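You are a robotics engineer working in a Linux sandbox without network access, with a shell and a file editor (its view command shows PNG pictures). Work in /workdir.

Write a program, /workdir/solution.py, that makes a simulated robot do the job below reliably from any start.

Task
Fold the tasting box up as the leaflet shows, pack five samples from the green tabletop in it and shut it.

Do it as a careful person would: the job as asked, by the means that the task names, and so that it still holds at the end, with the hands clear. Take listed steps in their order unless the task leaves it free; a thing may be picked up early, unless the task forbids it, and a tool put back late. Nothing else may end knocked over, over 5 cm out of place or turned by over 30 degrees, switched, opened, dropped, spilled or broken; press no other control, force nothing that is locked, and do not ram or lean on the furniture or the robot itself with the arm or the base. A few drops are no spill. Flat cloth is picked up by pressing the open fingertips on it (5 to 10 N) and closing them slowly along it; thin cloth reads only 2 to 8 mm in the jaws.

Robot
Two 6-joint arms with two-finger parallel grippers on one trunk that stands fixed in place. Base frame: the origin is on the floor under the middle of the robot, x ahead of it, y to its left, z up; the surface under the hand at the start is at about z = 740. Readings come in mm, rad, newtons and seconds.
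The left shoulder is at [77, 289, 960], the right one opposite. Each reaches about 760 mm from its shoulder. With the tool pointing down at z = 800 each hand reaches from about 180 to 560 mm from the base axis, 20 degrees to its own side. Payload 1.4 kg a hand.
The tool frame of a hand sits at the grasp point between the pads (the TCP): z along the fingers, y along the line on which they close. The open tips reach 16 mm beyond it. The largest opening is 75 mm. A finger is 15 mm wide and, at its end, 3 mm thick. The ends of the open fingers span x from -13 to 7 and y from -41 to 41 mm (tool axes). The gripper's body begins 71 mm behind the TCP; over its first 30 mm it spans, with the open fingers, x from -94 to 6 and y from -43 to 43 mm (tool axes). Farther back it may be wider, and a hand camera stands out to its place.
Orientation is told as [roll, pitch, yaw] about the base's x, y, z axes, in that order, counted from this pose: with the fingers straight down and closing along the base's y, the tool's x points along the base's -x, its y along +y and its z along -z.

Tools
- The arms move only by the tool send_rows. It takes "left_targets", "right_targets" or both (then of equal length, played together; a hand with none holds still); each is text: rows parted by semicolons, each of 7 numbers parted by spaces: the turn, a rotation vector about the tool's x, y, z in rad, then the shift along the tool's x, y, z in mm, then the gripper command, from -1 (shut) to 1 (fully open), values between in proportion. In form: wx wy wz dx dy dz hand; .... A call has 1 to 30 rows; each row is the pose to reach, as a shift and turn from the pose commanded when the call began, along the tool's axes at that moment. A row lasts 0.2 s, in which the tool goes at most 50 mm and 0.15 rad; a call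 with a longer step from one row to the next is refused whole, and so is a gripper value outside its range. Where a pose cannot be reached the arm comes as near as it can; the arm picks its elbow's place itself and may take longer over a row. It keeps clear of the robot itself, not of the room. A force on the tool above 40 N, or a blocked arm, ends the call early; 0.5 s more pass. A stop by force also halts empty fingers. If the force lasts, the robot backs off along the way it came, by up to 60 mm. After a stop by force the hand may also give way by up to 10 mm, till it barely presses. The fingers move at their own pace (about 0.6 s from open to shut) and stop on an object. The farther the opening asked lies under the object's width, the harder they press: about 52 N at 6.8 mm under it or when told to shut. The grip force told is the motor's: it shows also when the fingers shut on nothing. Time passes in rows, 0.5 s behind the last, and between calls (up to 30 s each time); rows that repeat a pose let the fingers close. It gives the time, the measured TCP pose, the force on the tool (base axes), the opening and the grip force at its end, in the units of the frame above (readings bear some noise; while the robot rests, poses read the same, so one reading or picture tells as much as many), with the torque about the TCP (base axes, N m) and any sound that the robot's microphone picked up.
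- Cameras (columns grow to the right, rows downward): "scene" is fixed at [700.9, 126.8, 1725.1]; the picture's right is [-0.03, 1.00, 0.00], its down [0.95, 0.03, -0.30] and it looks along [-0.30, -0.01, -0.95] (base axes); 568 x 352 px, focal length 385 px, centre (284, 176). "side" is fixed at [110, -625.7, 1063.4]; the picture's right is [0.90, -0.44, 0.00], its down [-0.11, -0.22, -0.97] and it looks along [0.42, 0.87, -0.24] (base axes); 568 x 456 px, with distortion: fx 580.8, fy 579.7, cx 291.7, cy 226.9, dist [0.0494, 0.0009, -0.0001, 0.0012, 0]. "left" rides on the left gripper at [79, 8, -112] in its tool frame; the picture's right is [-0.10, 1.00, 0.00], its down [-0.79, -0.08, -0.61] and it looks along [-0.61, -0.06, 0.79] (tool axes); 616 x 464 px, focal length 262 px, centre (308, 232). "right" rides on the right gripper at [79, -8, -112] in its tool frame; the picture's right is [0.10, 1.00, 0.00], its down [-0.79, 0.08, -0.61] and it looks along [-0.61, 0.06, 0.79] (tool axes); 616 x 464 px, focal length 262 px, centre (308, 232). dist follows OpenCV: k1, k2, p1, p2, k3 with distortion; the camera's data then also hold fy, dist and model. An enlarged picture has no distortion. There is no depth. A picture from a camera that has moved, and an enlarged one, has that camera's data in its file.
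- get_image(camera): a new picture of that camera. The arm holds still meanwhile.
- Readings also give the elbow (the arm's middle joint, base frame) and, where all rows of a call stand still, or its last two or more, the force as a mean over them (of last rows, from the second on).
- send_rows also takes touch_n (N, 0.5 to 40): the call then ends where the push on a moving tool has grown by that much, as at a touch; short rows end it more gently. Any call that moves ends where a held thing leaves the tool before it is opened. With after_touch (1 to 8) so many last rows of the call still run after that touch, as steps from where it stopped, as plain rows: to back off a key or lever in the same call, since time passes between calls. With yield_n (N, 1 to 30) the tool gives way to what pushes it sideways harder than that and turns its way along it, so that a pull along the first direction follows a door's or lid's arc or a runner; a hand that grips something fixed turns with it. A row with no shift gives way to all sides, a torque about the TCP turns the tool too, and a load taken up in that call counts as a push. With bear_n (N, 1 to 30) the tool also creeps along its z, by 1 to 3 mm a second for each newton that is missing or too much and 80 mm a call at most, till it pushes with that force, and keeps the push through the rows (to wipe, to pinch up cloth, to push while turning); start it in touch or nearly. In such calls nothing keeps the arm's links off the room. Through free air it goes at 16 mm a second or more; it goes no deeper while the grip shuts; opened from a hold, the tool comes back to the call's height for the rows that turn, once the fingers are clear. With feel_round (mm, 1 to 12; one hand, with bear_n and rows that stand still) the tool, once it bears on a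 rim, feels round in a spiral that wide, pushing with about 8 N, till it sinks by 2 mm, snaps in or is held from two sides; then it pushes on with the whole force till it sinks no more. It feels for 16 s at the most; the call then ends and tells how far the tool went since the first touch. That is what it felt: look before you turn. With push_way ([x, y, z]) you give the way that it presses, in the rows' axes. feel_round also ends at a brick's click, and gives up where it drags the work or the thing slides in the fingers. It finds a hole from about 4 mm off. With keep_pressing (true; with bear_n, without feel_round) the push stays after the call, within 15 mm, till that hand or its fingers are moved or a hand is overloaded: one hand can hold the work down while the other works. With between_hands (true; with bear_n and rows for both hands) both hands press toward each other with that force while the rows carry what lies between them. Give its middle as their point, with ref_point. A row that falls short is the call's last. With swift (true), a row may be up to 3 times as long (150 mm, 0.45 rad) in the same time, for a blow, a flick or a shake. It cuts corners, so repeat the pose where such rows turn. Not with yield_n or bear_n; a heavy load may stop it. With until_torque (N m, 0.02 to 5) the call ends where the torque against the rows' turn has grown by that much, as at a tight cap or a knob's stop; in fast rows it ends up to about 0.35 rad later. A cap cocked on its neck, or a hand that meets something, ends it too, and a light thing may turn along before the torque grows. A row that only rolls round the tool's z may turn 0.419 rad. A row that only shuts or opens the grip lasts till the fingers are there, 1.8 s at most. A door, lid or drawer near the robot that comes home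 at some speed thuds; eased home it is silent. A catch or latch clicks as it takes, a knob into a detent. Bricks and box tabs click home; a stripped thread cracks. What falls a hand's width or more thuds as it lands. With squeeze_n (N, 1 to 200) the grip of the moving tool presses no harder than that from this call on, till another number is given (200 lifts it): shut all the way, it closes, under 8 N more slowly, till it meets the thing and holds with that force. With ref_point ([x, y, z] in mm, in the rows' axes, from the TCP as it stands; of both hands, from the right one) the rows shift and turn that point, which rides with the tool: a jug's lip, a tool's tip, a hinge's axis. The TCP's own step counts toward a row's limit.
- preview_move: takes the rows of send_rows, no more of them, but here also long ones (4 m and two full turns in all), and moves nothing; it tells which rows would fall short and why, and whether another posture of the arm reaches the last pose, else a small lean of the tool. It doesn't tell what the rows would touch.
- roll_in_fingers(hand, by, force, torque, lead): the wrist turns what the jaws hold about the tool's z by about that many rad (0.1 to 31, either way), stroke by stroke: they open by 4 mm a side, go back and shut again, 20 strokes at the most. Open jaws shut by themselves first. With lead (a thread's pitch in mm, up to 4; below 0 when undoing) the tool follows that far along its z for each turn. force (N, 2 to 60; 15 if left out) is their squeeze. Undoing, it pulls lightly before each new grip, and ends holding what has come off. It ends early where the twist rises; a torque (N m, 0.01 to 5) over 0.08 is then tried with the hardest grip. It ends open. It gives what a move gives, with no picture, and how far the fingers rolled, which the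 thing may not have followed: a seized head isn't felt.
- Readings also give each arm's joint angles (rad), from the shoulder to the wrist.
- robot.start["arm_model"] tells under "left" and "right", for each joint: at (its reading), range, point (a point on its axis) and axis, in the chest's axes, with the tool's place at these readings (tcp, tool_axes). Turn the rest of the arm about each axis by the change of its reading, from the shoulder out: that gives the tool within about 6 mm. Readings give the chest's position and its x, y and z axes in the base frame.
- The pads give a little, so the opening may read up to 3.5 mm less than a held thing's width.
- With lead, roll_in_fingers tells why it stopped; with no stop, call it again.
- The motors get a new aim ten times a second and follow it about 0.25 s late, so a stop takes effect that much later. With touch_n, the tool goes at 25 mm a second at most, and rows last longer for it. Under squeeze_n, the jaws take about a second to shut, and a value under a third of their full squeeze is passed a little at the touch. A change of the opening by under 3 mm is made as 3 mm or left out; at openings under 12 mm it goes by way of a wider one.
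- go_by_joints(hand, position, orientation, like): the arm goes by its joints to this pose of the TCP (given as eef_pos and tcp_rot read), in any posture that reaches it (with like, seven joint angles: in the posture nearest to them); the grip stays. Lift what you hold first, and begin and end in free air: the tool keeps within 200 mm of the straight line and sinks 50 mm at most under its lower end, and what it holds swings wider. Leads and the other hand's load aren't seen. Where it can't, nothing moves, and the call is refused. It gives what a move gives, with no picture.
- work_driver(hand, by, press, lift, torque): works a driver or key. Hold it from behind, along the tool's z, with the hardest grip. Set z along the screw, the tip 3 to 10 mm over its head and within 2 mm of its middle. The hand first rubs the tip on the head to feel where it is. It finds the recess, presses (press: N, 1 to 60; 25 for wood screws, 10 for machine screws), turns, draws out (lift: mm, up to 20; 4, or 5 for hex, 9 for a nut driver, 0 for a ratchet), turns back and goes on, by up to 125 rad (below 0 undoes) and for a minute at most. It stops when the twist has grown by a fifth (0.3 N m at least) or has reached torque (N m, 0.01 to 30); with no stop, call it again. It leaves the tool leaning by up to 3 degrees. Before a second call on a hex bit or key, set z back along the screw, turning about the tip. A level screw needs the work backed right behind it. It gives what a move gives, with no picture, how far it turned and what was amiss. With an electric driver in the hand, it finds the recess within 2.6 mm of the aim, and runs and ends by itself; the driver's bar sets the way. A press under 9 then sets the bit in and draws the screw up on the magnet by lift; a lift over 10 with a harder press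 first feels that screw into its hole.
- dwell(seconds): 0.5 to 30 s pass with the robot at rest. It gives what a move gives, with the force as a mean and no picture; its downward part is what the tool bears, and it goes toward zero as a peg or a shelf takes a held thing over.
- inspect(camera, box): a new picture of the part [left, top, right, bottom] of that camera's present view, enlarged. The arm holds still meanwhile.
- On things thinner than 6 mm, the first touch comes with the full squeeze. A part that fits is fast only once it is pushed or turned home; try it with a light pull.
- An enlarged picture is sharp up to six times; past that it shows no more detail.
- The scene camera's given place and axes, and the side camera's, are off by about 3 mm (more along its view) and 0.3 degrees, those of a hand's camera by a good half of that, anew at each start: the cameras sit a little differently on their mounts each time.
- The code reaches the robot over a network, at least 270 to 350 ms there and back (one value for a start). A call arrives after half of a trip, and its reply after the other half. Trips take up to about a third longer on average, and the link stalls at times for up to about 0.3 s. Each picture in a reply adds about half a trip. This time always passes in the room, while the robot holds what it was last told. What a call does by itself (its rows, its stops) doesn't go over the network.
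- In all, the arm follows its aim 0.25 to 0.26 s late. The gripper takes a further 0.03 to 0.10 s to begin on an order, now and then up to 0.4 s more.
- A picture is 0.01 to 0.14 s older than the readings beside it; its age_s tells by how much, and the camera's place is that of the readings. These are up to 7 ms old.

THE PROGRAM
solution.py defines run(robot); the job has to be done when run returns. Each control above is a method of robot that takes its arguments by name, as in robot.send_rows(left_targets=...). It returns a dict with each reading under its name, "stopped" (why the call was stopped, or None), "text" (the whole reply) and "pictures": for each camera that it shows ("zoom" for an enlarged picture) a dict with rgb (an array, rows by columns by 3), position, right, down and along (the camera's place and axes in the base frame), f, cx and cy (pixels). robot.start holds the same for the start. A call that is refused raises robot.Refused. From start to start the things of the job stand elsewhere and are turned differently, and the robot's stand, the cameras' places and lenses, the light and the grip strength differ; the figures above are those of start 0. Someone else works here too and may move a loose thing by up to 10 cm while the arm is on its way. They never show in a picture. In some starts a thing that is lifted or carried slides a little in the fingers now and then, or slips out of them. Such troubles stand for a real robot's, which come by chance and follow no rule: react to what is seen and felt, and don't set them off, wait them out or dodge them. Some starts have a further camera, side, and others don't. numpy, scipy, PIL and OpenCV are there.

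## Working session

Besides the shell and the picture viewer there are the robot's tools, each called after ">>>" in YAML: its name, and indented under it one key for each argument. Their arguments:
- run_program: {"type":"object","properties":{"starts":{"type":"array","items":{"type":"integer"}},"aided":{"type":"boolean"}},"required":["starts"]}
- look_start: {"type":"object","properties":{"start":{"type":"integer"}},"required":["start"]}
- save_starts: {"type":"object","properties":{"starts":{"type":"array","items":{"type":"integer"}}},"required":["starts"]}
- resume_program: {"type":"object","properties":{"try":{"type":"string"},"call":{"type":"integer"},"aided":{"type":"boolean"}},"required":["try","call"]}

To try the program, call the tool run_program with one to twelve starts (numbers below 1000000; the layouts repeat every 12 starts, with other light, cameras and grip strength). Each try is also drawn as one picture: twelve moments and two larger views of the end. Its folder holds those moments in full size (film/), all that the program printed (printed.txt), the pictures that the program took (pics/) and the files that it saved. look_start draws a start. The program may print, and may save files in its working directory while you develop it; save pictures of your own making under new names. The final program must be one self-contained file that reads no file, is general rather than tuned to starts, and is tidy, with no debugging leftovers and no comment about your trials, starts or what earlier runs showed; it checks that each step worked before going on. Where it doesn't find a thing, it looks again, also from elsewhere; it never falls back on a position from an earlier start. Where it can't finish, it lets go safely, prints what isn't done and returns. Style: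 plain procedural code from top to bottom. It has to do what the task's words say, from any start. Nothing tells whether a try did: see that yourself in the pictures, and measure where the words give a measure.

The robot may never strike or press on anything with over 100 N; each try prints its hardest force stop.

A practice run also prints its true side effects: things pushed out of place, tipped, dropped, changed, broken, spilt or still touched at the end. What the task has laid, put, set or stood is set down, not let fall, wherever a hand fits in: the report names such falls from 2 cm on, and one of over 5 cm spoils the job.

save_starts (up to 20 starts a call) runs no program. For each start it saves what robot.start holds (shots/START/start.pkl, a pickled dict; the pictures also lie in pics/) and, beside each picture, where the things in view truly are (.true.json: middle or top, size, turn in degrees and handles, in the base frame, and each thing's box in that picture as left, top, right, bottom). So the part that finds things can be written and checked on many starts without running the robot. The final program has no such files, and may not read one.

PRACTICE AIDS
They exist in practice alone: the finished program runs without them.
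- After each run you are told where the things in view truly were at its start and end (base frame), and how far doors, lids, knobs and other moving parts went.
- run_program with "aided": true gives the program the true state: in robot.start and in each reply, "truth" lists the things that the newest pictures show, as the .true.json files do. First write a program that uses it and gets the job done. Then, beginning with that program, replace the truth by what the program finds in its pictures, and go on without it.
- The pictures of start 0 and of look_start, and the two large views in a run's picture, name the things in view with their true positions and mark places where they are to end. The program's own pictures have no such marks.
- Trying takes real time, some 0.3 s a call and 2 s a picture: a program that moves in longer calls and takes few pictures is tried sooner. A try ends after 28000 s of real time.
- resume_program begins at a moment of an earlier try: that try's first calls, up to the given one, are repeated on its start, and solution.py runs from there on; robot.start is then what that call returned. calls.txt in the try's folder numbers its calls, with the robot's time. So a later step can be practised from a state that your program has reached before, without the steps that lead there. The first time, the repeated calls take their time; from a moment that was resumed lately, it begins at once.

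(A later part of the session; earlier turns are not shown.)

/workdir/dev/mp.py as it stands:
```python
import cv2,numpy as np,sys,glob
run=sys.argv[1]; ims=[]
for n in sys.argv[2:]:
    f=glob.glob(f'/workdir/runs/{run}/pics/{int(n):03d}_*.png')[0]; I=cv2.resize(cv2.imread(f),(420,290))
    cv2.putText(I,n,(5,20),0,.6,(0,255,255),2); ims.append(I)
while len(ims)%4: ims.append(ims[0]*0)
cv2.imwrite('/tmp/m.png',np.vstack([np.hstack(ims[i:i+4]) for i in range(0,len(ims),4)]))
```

View /tmp/m.png

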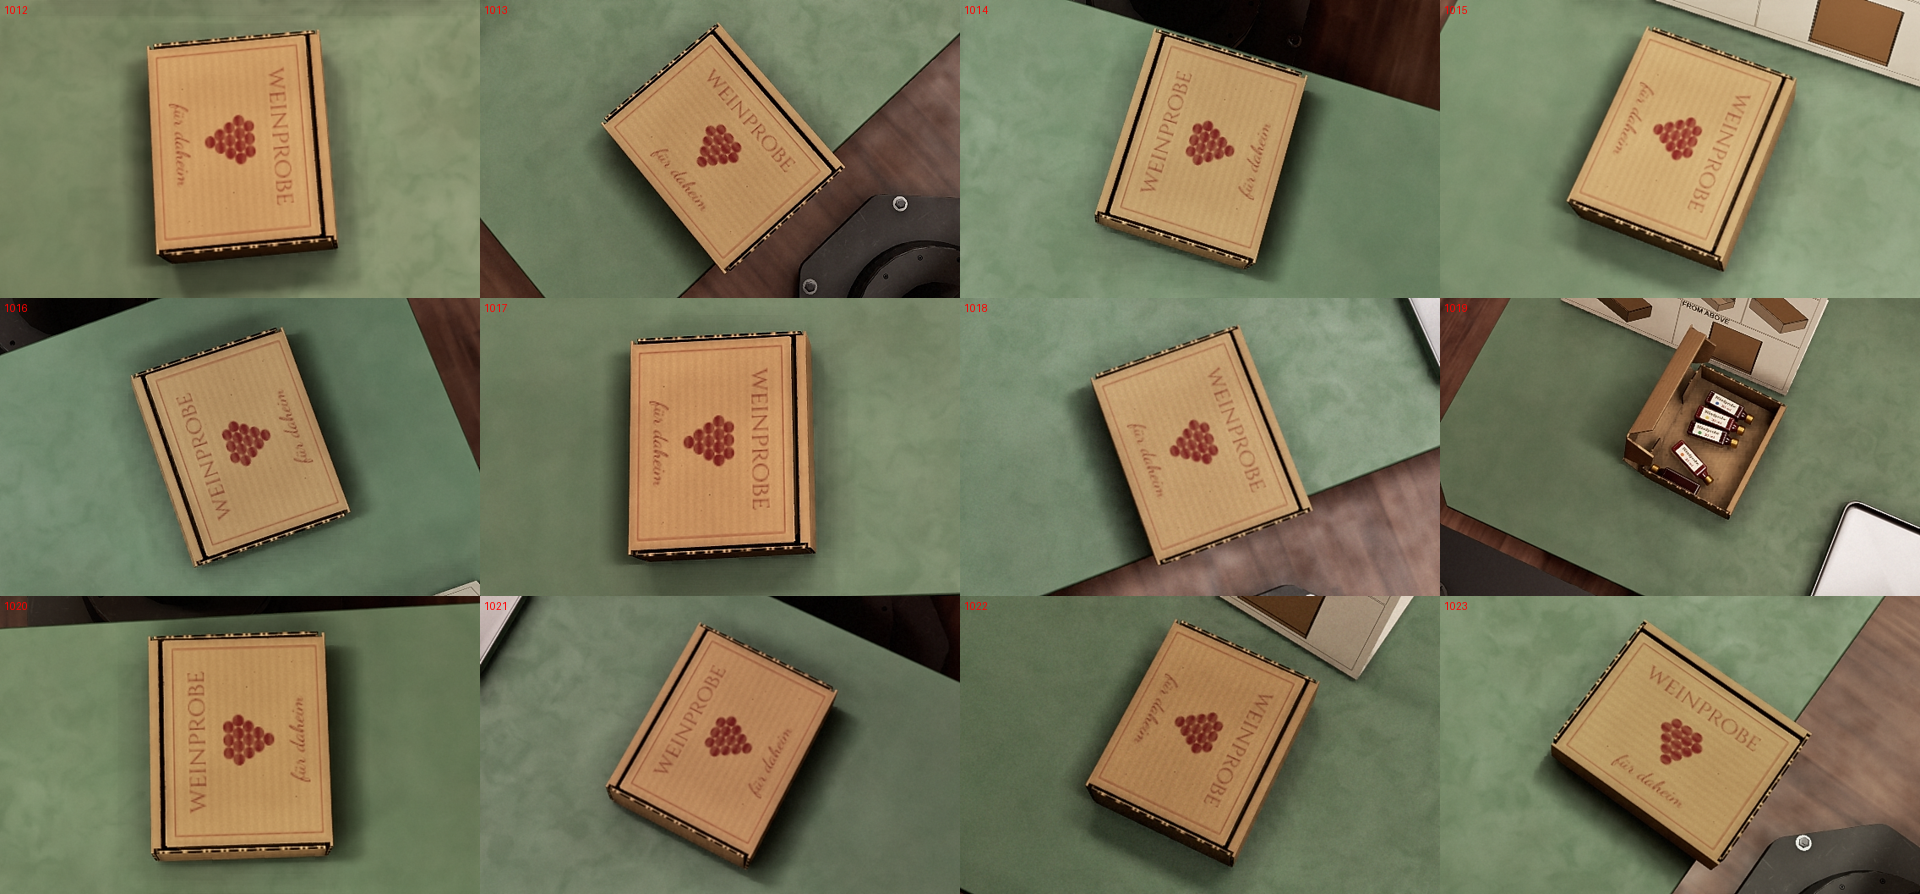

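View /workdir/runs/077_start1019/film.png

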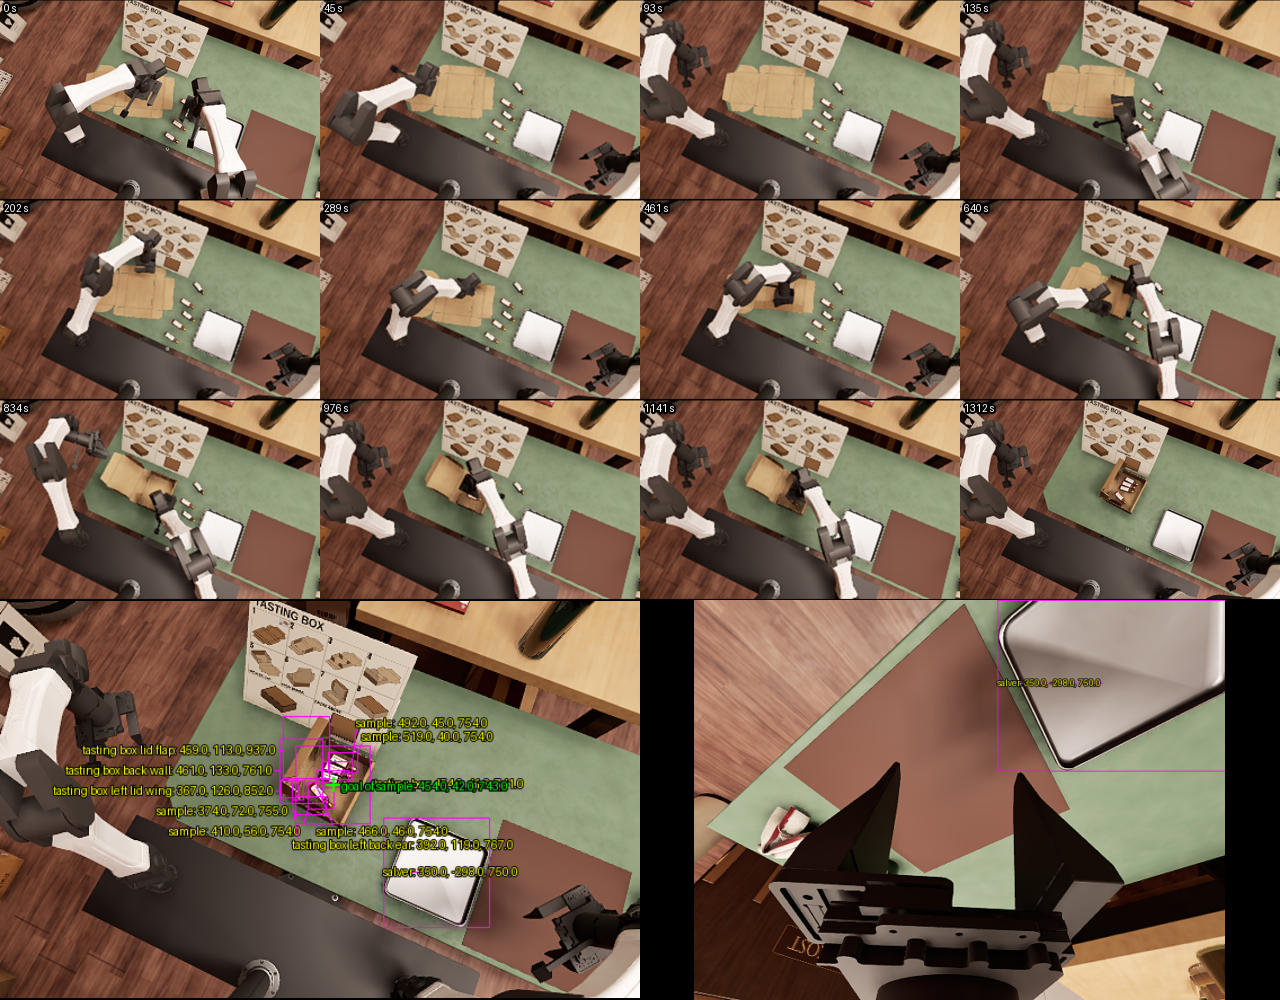

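```bash
cd /workdir; cat dev/final/h_pack.py
```

```text
# ---------------------------------------------------------------- packing

OVER_WALLS = 92


def packed_samples():
    """The samples in the tray, whose places are kept in the box's frame, in the base frame."""
    return [{**place, **dict(zip('xy', apply(frame_of(S.box), (place['x'], place['y'], 0)))), 'yaw': place['yaw'] + S.box['yaw']}
            for place in S.packed]


def in_box_frame(sample):
    u, v, _ = apply(inv(frame_of(S.box)), (sample['x'], sample['y'], 0))
    return {**sample, 'x': u, 'y': v, 'yaw': sample['yaw'] - S.box['yaw']}


def points_around(sample):
    """The outlines of everything else that is in the way of fingers at this sample, with their heights over its foot."""
    others = [other for other in S.samples + packed_samples() if other is not sample]
    points = np.vstack([placed(BOX, S.box, BOX.rim)] + [placed(SAMPLE, other, SAMPLE.rim) for other in others])
    points[:, 2] -= TABLE + sample.get('z', 0)
    return np.vstack([np.c_[S.fixtures, np.full(len(S.fixtures), 20)], points[(points[:, 2] > 0) & (points[:, 2] < 60)]])


def across(frame, u, v, z, lean):
    """The right hand's jaws across a sample that lies along the frame's v."""
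    return tool((u, v, z), 90, (-lean, -22), frame=frame)


def plan_grasp(sample, others, spare=0):
    """The hand's pose, its opening and the fingertips' height for picking this sample up, or None if it can't be.
    A sample that leans is taken nearer its lower end, with the hand tilted along with it as far as can be."""
    yaw = (sample['yaw'] + 135) % 180 - 135
    tilt = sample.get('tilt', 0) * np.cos(np.radians(sample['yaw'] - yaw))
    middle = apply(frame_of({**sample, 'yaw': yaw, 'tilt': tilt}), (0, -np.clip(tilt / 3, -10, 10), 11))
    frame = pose(rot(Z, np.radians(yaw)), middle - 11 * Z)
    (u, v, _), flare = apply(inv(frame), others).T, 0.3 * np.maximum(others[:, 2] - 22, 0)
    gaps = np.array([(s * u - flare)[(np.abs(v) < 24 - abs(tilt) / 5) & (s * u > 0)].min(initial=99) - 12.5 for s in END])
    near, far = np.clip((gaps - 7) / 2, 4, 15)
    for pitch in np.r_[np.arange(min(tilt, 0), -5, 10), 0] if gaps.min() > 11 + spare else ():
        for lean in sorted(range(spare - 14, 15 - spare, 2), key=abs):
            z = max(8, 5.5 + (25 + near + far) / 2 * np.sin(np.radians(abs(lean))))
            T = across(frame @ turn_about(11 * Z, X, pitch), (far - near) / 2, 0, z, lean)
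            if all(reachable(R, shift(0, 0, up) @ T, 0.07) for up in (0, 70)):
                return T, 25 + near + far, z
    return None


def view_at_box(camera):
    """A view of the box and the open table without the known samples, in which all is ground but red glass and pale labels."""
    view = take(camera, surroundings(BOX, S.box, 40) if camera == 'scene' else None)
    red, yellow = view.colours[..., 0], view.colours[..., 1]
    depth = np.hypot(red, yellow) * view.card.sum() / (1 + (np.hypot(red, yellow) * view.card).sum())
    cells = (on_plane(view, np.argwhere(depth >= 0)[:, ::-1], 0)[:, :2] - MAP[0, 0]) / 2
    table = values(ndimage.binary_erosion(S.open_table, iterations=5).astype(float), cells[:, ::-1]).reshape(depth.shape)
    view.clear *= (table > 0.5) | (silhouette(view, BOX, S.box, 1) > 0)
    view.green = view.clear * np.maximum(view.green, ramp(yellow - 0.6 * red, -0.03, 0.05) * ramp(depth, 0.5, 0.7))
    blank_out(view, [placed(SAMPLE, sample, SAMPLE.rim) for sample in S.samples + packed_samples()], 3)
    return view


def fit_sample(views, shape, near, **spread):
    found = refine(views, shape, near, dict(x=8, y=8, yaw=8, **spread), (10, 6, 4, 3))[0]
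    return found if borne_out(views, shape, found, 12) else None


def look_at_sample(sample):
    """Sets the place of a sample on the open table right by the right hand's camera."""
    if 'z' not in sample:
        views = [take(R)]
        found = fit_sample(views, SAMPLE, search(views, SAMPLE, sample, 16, 12))
        if not found:
            S.samples = []
            raise Halted('the sample is not where it was')
        sample.update(found)


def resting_places():
    """The ways in which a sample can lie in, on or against the box, as rows of x, y, z of its middle, yaw and tilt."""
    points = np.vstack([placed(BOX, S.box, rows) for rows in (BOX.rim, BOX.inside)]
                       + [placed(SAMPLE, sample, SAMPLE.rim) for sample in packed_samples()])
    heights = np.zeros(MAP.shape[:2])
    np.maximum.at(heights, tuple(np.clip((points[:, :2] - MAP[0, 0]) / 2, 0, np.array(heights.shape) - 1).astype(int).T),
                  points[:, 2] - TABLE)
    heights = ndimage.maximum_filter(heights, 7)
    grid = np.stack(np.meshgrid(np.arange(-138, 139, 6), np.arange(-120, 121, 6), [0]), -1).reshape(-1, 3)
    middles, tilts, along, rows = apply(frame_of(S.box), grid)[:, :2], np.radians(np.arange(-60, 61, 6)), np.arange(-35, 36, 7), []
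    for yaw in np.radians(np.arange(0, 180, 15)):
        spots = middles[:, None, None] + np.outer(np.cos(tilts), along)[..., None] * (-np.sin(yaw), np.cos(yaw))
        under = values(heights, ((spots - MAP[0, 0]) / 2)[..., ::-1])
        z = (under - np.outer(np.sin(tilts), along)).max(2) + 11 - 4 * np.abs(np.sin(tilts))
        rows.append(np.c_[middles, TABLE + z.min(1), np.full(len(z), yaw), tilts[z.argmin(1)]])
    return np.vstack(rows)


def spot_stray(views):
    """The sample that these views show in, on or against the box besides those that are packed, if any."""
    places, fits = resting_places(), []
    turns = Rotation.from_euler('ZX', places[:, 3:]).as_matrix()
    probes = np.array([(u, v, 9) for u in (-24, -6, 6, 24) for v in range(-24, 25, 12)], float)
    points = places[:, None, :3] + probes @ turns.transpose(0, 2, 1)
    lines = sum(values(view.clear - 2 * view.green, project(view, points)) for view in views).reshape(-1, 4, 5).sum(2)
    score = lines[:, 1] + lines[:, 2] - lines[:, ::3].max(1)
    for _ in range(6):
        k = score.argmax()
        middle, (yaw, tilt) = places[k, :3], np.degrees(places[k, 3:])
        score[(np.linalg.norm(places[:, :3] - middle, axis=1) < 14) & (np.abs(turns[:, :, 1] @ turns[k, :, 1]) > 0.9)] = -99
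        for s in (1, -1):
            x, y, z = middle - turns[k] @ (0, 6 * s, 11)
            fits.append(fit_sample(views, FACE, dict(x=x, y=y, z=z - TABLE, yaw=yaw + 90 - 90 * s, tilt=s * tilt), z=3, tilt=9))
    return max(filter(None, fits), key=lambda fit: np.dot(agreement(views, FACE, fit), (1, -3)), default=None)


def spot_upright(views):
    """Where these views agree that something stands as high as an upright sample's shoulder, and the height to meet it at."""
    votes = np.max([ndimage.gaussian_filter(sum(from_above(view, view.clear - 2 * view.green, z) for view in views), 2)
                    for z in (50, 60, 70, 80)], 0) * (np.linalg.norm(MAP - (S.box['x'], S.box['y']), axis=2) < 150)
    return (MAP.reshape(-1, 2)[votes.argmax()], 61) if votes.max() > 1.2 else None


def spot_lump(views):
    """Where these views show something unknown on the open table, and a height to meet it at."""
    for view in views:
        blank_out(view, [placed(SAMPLE, sample, SAMPLE.rim) for sample in S.samples], 4)
    votes = sum(from_above(view, view.clear - 3 * view.green, 6) for view in views)
    near = np.linalg.norm(MAP - arm_base(R)[:2], axis=2) < 640
    lumps = ndimage.label(large_parts(S.open_table & near & (votes > 1.5), 4, 120))[0]
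    if lumps.any():
        return MAP[lumps == 1 + np.bincount(lumps.ravel())[1:].argmax()].mean(0), 12 if S.sweeps % 2 else 36
    return None


def note_stray(sample):
    """A sample that has slipped at the box is to be set down anew, unless it lies in the tray where no finger gets at it."""
    u, v, z = np.abs(placed(SAMPLE, in_box_frame(sample), SAMPLE.rim)).max(0)
    inside = u < SIDE_U + 3 and v < WALL_V + 15 and z < TABLE + 55
    if inside and (S.tries_at_box > 5 or not (plan_grasp(sample, points_around(sample), -4) or drag_way(sample))):
        S.packed.append(in_box_frame(sample))
    else:
        S.samples.append(sample)


def sweep(point, height):
    """Sweeps the shut fingers through a sample that stands or leans there, so that it comes to lie flat."""
    def swept(heading, mm, up=0):
        spot = point + mm * np.array([np.cos(np.radians(heading)), np.sin(np.radians(heading))])
        return hovering(R, tool((*spot, height), (heading + 90) % 180 - 90, (-15, 0), frame=shift(0, 0, TABLE)), up * Z)

    def room(heading):
        spots = np.array([apply(swept(heading, mm), TIP)[:2] for mm in (-50, -25, 25, 50, 90)])
        return (min(fingers.query(spots[:3])[0].min(), 2 * fall.query(spots[2:])[0].min(), within_table(spots[-1]) - 60)
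                - 999 * any(not reachable(R, swept(heading, mm, up)) for mm in (-50, 35) for up in (0, 60)))

    S.sweeps += 1
    fingers, fall = (cKDTree(points_around(dict(z=z))[:, :2]) for z in (height - 4, min(height - 4, 30)))
    S.samples, heading = [], max(range(0, 360, 15), key=room)
    travel(R, swept(heading, -50, 60), 110, 0)
    glide(R, swept(heading, -50), 15)
    settle(R)
    glide(R, swept(heading, 35), 8)
    rise(R, 110, 15)


def drag_way(sample):
    """The shortest free way along which the sample can be drawn to a place where it can be picked up, if there is one."""
    def moved(by):
        return {**sample, 'x': sample['x'] + by[0], 'y': sample['y'] + by[1]}

    def room(by):
        return tree.query(placed(SAMPLE, moved(by), SAMPLE.rim[::2])[:, :2])[0].min()

    others, at_box = points_around(sample), 'z' in sample
    tree, inward = cKDTree(others[:, :2]), np.arctan2(arm_base(R)[1] - sample['y'], arm_base(R)[0] - sample['x'])
    least = min(8, room((0, 0)) - 1)
    for mm in range(15 if at_box else 30, 260, 15):
        for angle in inward + np.radians((0, 20, -20, 45, -45, 90, -90, 135, -135, 180)):
            unit = np.array([np.cos(angle), np.sin(angle)])
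            if (within_table(np.array([sample['x'], sample['y']]) + mm * unit) > 50
                    and all(room(part * unit) > least for part in range(5, mm + 11 - 10 * at_box, 5))
                    and plan_grasp(moved(mm * unit), others, 6 - 8 * at_box)):
                return mm, unit
    return None


def drag(sample):
    """Presses the shut fingers on a sample that is too far off or too crowded, and draws it to a free place."""
    def on_top(mm, up):
        def leant(lean, up):
            point = np.r_[middle[:2] + mm * unit + max(0, lean) / 5 * outward, middle[2] + up]
            if 'z' in sample:
                return hovering(R, tool(point, S.box['yaw'] + 90, (0, -22), frame=np.eye(4)), 0 * Z)
            return tool(point, np.degrees(np.arctan2(*outward[::-1])) - 90, -lean * outward, frame=np.eye(4))

        return leant(next((lean for lean in sorted(range(-30, 64), key=abs)
                           if all(reachable(R, leant(lean, up), 0.05) for up in (-2, 26))), 64), up)

    free_way = drag_way(sample)
    if not free_way:
        S.samples = []
        raise Halted('there is no free way for a sample')
    (length, unit), middle = free_way, apply(frame_of(sample), (0, 0, 24))
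    outward = (middle - arm_base(R))[:2] / np.linalg.norm((middle - arm_base(R))[:2])
    travel(R, on_top(0, 26), OVER_WALLS, 0)
    look_at_sample(sample)
    middle = apply(frame_of(sample), (0, 0, 24))
    glide(R, on_top(0, 14), 10)
    settle(R, 6)
    glide(R, on_top(0, 0), 3)
    glide(R, push=-4.5 * Z, rows=3)
    for mm in range(15, length + 1, 15):
        wait(R, 1)
        play()
        if apply(here(R), TIP)[2] < middle[2] - 13:
            break
        glide(R, on_top(mm, 0), 6, push=np.r_[2.5 * unit, -4.5])
    wait(R, 2)
    glide(R, rows=2)
    rise(R, OVER_WALLS, 15)
    play()
    S.samples = []


def holds_sample():
    play()
    return 17 < opening(R) < 31


def put_back():
    """Sets a sample that is still in the fingers down where it was picked up."""
    T, S.picked = S.picked, None
    if holds_sample():
        travel(R, shift(0, 0, 25) @ T, OVER_WALLS)
        glide(R, shift(0, 0, 3) @ T, 6)
        wait(R, 2)


def box_has_moved():
    """Whether the scene camera sees the table where the box should be."""
    view = take('scene', surroundings(BOX, S.box, 30))
    pixels = project(view, placed(BOX, S.box, BOX.inside))
    return values(view.green, pixels).sum() > 0.07 * values(view.clear, pixels).sum()


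def free_place():
    """The farthest place in the tray with room for a sample and the fingers, and how high the samples lie there."""
    points = np.vstack([placed(SAMPLE, place, SAMPLE.rim) for place in S.packed] + [(0, 99, 0)])
    taken = points[np.abs(points[:, 1]) < 46]

    def height(u):
        return taken[(taken[:, 0] > u - 27) & (taken[:, 0] < u + 17), 2].max(initial=TABLE + CARD) - TABLE

    u = min(range(62, -62, -1), key=lambda u: round(height(u) / 12))
    return u, height(u)


def put_in(z, overhang):
    """Lowers the sample, which may hang lower by `overhang`, into the tray and lets go. Tells if it was held till then."""
    def at(u, up):
        lean = lean_to_reach(R, lambda lean: across(frame_of(S.box), slot, 2, OVER_WALLS, lean), slot // 12)
        return hovering(R, across(frame_of(S.box), u, 2, z + 1 + floor, lean), up * Z)

    (slot, floor), carry = free_place(), OVER_WALLS + z - 6 + overhang
    rise(R, carry + 2, 18)
    wait(R, 2)
    for checked in range(3):
        travel(R, at(slot - 8, carry - z - floor), carry)
        if not holds_sample():
            return False
        if checked == 2 or not box_has_moved():
            break
        travel(R, hovering(R, S.picked, OVER_WALLS * Z), carry)
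        look()
        if S.picked is None:
            return False
    glide(R, at(slot - 8, 28 + overhang), 14)
    settle(R)
    glide(R, at(slot - 8, 0), 6)
    if not holds_sample():
        return False
    glide(R, at(slot, 0), 4)
    wait(R, 1)
    wait(R, 3, 31)
    S.packed.append(dict(x=slot, y=2, z=floor, yaw=0))
    return True


def take_stock():
    """Finds the samples that are still to be packed, wherever they have got to."""
    park(R, OVER_WALLS)
    look()
    missing = 5 - len(S.packed)
    of_table = find_samples(missing)
    if len(S.samples) >= missing:
        return
    of_box = [view_at_box('scene')]
    for spot in ((-35, -10, 130), (5, -45, 140)):
        travel(R, hovering(R, tool(spot, 0, (-8, 0)), 0 * Z), 130, 75)
        of_box.append(view_at_box(R))
    stray = spot_stray(of_box)
    hidden = not stray and S.sweeps < 4 and (spot_upright(of_box) or spot_lump(of_table))
    if stray:
        note_stray(stray)
    elif hidden:
        sweep(*hidden)
    elif not S.samples:
        S.lost = missing


def pack_one():
    S.doubt = ()
    if not S.samples:
        return take_stock()
    sample = min(S.samples, key=lambda s: ('z' not in s, plan_grasp(s, points_around(s)) is None, s['x']))
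    at_box = 'z' in sample
    S.tries_at_box += at_box
    plan = plan_grasp(sample, points_around(sample), -4 * at_box)
    if plan:
        travel(R, shift(0, 0, 45) @ plan[0], OVER_WALLS + 16 * at_box, plan[1])
        if not at_box:
            look()
            look_at_sample(sample)
            plan = plan_grasp(sample, points_around(sample), -4)
    if not plan:
        top = max(apply(frame_of(sample), [(0, -35, 11), (0, 35, 11)]), key=lambda point: point[2])
        return sweep(top[:2], max(60, top[2] - TABLE - 8)) if top[2] > TABLE + 45 else drag(sample)
    T, width, z = plan
    glide(R, shift(0, 0, 28) @ T, 12, width=width)
    settle(R)
    glide(R, T, 7)
    wait(R, 1)
    wait(R, 6, 0)
    play(25)
    rest, S.samples, S.picked = [other for other in S.samples if other is not sample], [], T
    if holds_sample() and put_in(z, min(25, abs(sample.get('tilt', 0)))):
        S.samples = rest
    else:
        print('A sample was missed or has slipped; looking again')
        wait(R, 3, min(width, opening(R) + 12))
        S.arm[R].lost = True
    S.picked = None
    rise(R, OVER_WALLS, 15)
    play(200)


def pack_samples():
    S.samples, S.sweeps, S.tries_at_box, S.lost = [], 0, 0, 0
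    persist('packing the samples', lambda: len(S.packed) + S.lost == 5, pack_one, 40)


# ---------------------------------------------------------------- step 8: shutting the lid

def outside(name, r, **angles):
    """The point on the outer face of the lid or flap, r from its crease, and the way into it, in the box's frame."""
    frame = inv(frame_of(S.box)) @ panel_frames({**S.box, **angles})[name]
    return apply(frame, PANELS[name][1] + (0, r, -CARD / 2)), frame[:3, 2]


def behind_lid(back, lid, off=0, farther=0):
    """The left hand with its upper fingertip on the lid, or that far off it, and the way in which it pushes."""
    r, lean = (np.interp(back + lid, (55, 100, 125, 145, 165), table) for table in ((60, 54, 52, 50, 47), (57, 53, 52, 49, 43)))
    point, inward = outside('lid', r + farther, back=back, lid=lid)
    return tool(point - off * inward, 0, (-12, lean), fingertip(-1, 64)), way(*inward)


def push_lid(back, lid, force, rows=4):
    T, inward = behind_lid(back, lid)
    glide(L, T, push=force * inward, rows=rows, at=fingertip(-1, 64))


def from_front(point):
    return tool(point, 0, (-10, -45))


def poke(point, force=(0, 0, 0), mm=20, rows=1):
    """The right hand's shut fingers go to this point from the front."""
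    glide(R, from_front(point), mm, push=way(*force), rows=rows)


def lid_is_low():
    return S.box['back'] + S.box['lid'] < 36


def under_lid(beyond):
    """The left hand's shut fingers lower than the lid's end, and that far beyond it."""
    _, v, z = outside('lid', FLAP_V - LID_V)[0]
    return tool((0, v + beyond, max(12, z - 50)), 0, (-12, 57))


def lid_poses(box):
    """The first and the farthest poses that the hands take to shut the lid, for the box at this place."""
    move = frame_of(box) @ inv(frame_of(S.box))
    first = under_lid(30) if lid_is_low() else behind_lid(box['back'], box['lid'], 50, 60)[0]
    return {L: [move @ first, move @ behind_lid(91, 83)[0]],
            R: [move @ from_front(point) for point in ((0, -85, 180), (0, -20, 170))]}


def swing_lid():
    """The left hand pushes the back wall up and the lid over, against the right hand at the front wall.

    A lid that is too low for the open hand to get behind it is first lifted by its end."""
    back, lid, low = S.box['back'], S.box['lid'], lid_is_low()
    travel(R, from_front((0, -105, 60)), OVER_WALLS, 0)
    travel(L, lid_poses(S.box)[L][0], 130, 0 if low else 64)
    if look(L, R) > 15:
        raise Halted('the box has moved')
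    if low:
        back, lid = 44, 0
        glide(L, under_lid(-20), 12)
        glide(L, behind_lid(back, lid, 0, 62)[0], 10)
        wait(L, 3, 64)
    else:
        glide(L, behind_lid(back, lid, 18, 50)[0])
    glide(L, behind_lid(back, lid, 12)[0], 15)
    poke((0, -92, 25))
    settle(L)
    settle(R)
    poke((0, -80, 25), mm=4)
    together()
    for b, l, force in ((58, 15, 1.5), (72, 18, 2), (90, 20, 3), (91, 35, 3.5), (91, 48, 3.5)):
        if b + l > back + lid:
            push_lid(max(b, back), max(l, lid), force)
    together()
    for stop in ((0, -105, 45), (0, -130, 120)):
        poke(stop)


def curl_flap(rest):
    """The right fingers come down on the flap round the lid's crease, curl it under and lead it into the tray."""
    def on_flap(lid, flap, force, rows=2):
        point, inward = outside('flap', 30, back=90, lid=lid, flap=flap)
        poke(point, force * inward, 10, rows)

    poke((0, -85, 180))
    on_flap(35, rest, 0)
    settle(R)
    for lid in (45, 55, 65):
        on_flap(lid, rest, 0.5)
    for flap in np.linspace(rest, 104, 6)[1:]:
        on_flap(66, flap, 1 + 0.07 * (flap - rest))
    together()
    for lid in (70, 74):
        on_flap(lid, 105, 4.5, 4)
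        push_lid(91, lid, 4)
        together()


def tuck_flap():
    """While the left hand bears on the lid, the right one pushes the flap's edge off the front wall and inside it."""
    push_lid(91, 80, 4)
    together()
    poke((0, -85, 64))
    settle(R)
    poke((0, -70, 61), mm=4)
    for v, force in ((-66, 4), (-63, 6)):
        poke((0, v, 61), (0, force, 0), rows=2)
        wait(R, 2)
    together()
    push_lid(91, 83, 4)
    together()
    poke((0, -85, 66), rows=3)
    poke((0, -130, 105))
    together()
    glide(L, rows=2)
    glide(L, S.arm[L].aim @ shift(0, 0, -60), 15)


def press_seam():
    """Presses the lid down till the fingertips rest on the front wall as well. Tells whether it went down."""
    def at(z):
        return tool((0, -65, z), 90, (-lean, 0))

    lean = lean_to_reach(R, lambda lean: tool((0, -65, 105), 90, (-lean, 0)))
    travel(R, at(100), 100, 0)
    settle(R)
    for z, force in ((72, 0), (54, 5)):
        glide(R, at(z), 4, push=-force * Z)
        wait(R, 3)
        play()
        down = tip_height(here(R)) < z + 7
        if not down:
            break
    glide(R, rows=2)
    rise(R, 110, 15)
    return down


def work_on_lid():
    S.doubt, S.set['lid'] = ('back', 'lid'), False
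    if S.box['back'] + S.box['lid'] < 155:
        if not in_reach(lid_poses(S.box)):
            bring_tray(PACKING_PLACE, 0, lid_poses)
            release_tray()
        swing_lid()
        curl_flap(S.box['flap'])
    rest, S.box = S.box['flap'], {**S.box, 'back': 88, 'lid': 84, 'flap': 88}
    tuck_flap()
    park(L, 130)
    look(unsure=S.doubt)
    if S.box['back'] + S.box['lid'] < 155:
        S.box['flap'] = min(rest, 56)
    elif press_seam():
        S.set['lid'], S.box['lid'] = True, 90
    park(R, 110)
    look(unsure=('lid',))


def shut_lid():
    persist('shutting the lid', lambda: S.set.get('lid') and S.box['lid'] > 78, work_on_lid)
```

```bash
cd /workdir; python3 dev/mp.py 077_start1019 496 508 525 527 531 548 550 558 562 2>&1 | tail -2; cat runs/077_start1019/printed.txt | tail
```

```text
packing the samples: stopped in row 16 (right hand): the held thing left the tool; the commanded pose is now the measured one; looking again
A sample was missed or has slipped; looking again
Stopped (the box was lost from sight). Not done: shutting the lid
```

View /tmp/m.png

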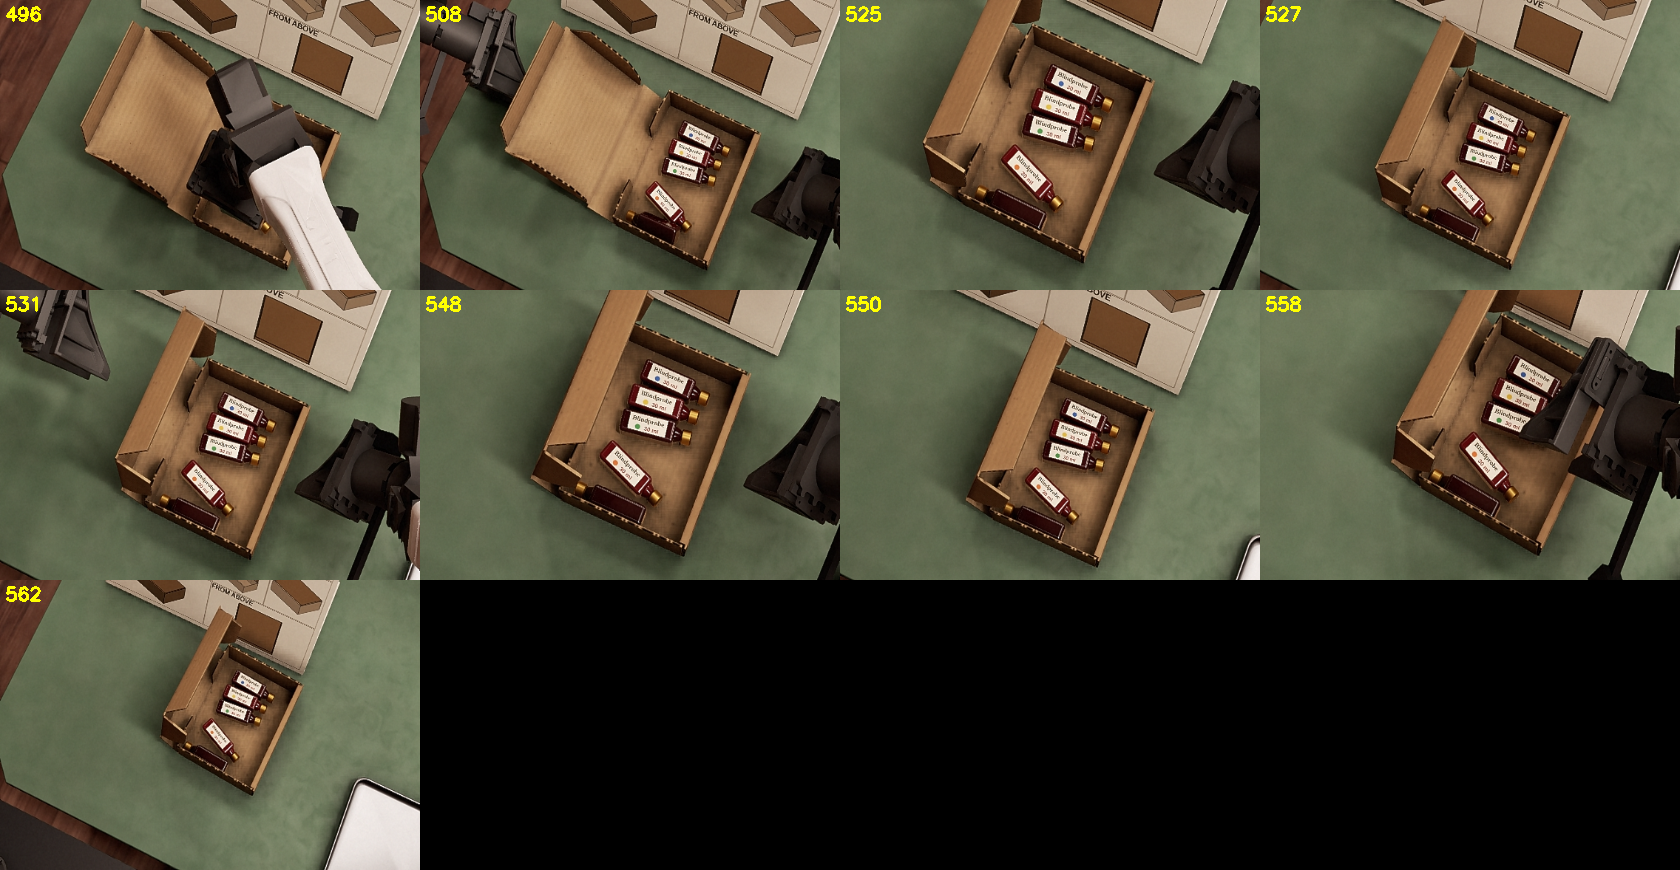

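```bash
cd /workdir; ls runs/077_start1019/pics | grep png | tail -42 | head -24 | tr '\n' ' '; python3 dev/mp.py 077_start1019 461 463 466 472 473 475 476 478 479 481 482 484 485 487 489 491 2>&1 | tail -2; ls dev/*.py | tr '\n' ' '
```

```text
440_right.png 442_right.png 446_zoom.png 447_zoom.png 449_zoom.png 450_right.png 452_zoom.png 453_right.png 455_zoom.png 456_right.png 458_zoom.png 459_right.png 461_zoom.png 463_right.png 466_right.png 472_zoom.png 473_zoom.png 475_zoom.png 476_right.png 478_zoom.png 479_right.png 481_zoom.png 482_right.png 484_zoom.png dev/boxmodel.py dev/cases.py dev/dry.py dev/dry2.py dev/exp.py dev/exp_a.py dev/exp_c.py dev/exp_id.py dev/fin.py dev/fit0.py dev/fold1.py dev/fold2.py dev/kin.py dev/maps.py dev/move0.py dev/move1.py dev/move2.py dev/mp.py dev/sc.py dev/shape.py dev/sub.py dev/t2.py dev/t_1001.py dev/t_fl.py dev/t_ms.py dev/t_sc.py dev/tools.py dev/v.py dev/vv.py dev/x.py dev/y.py dev/z_dev.py 
```

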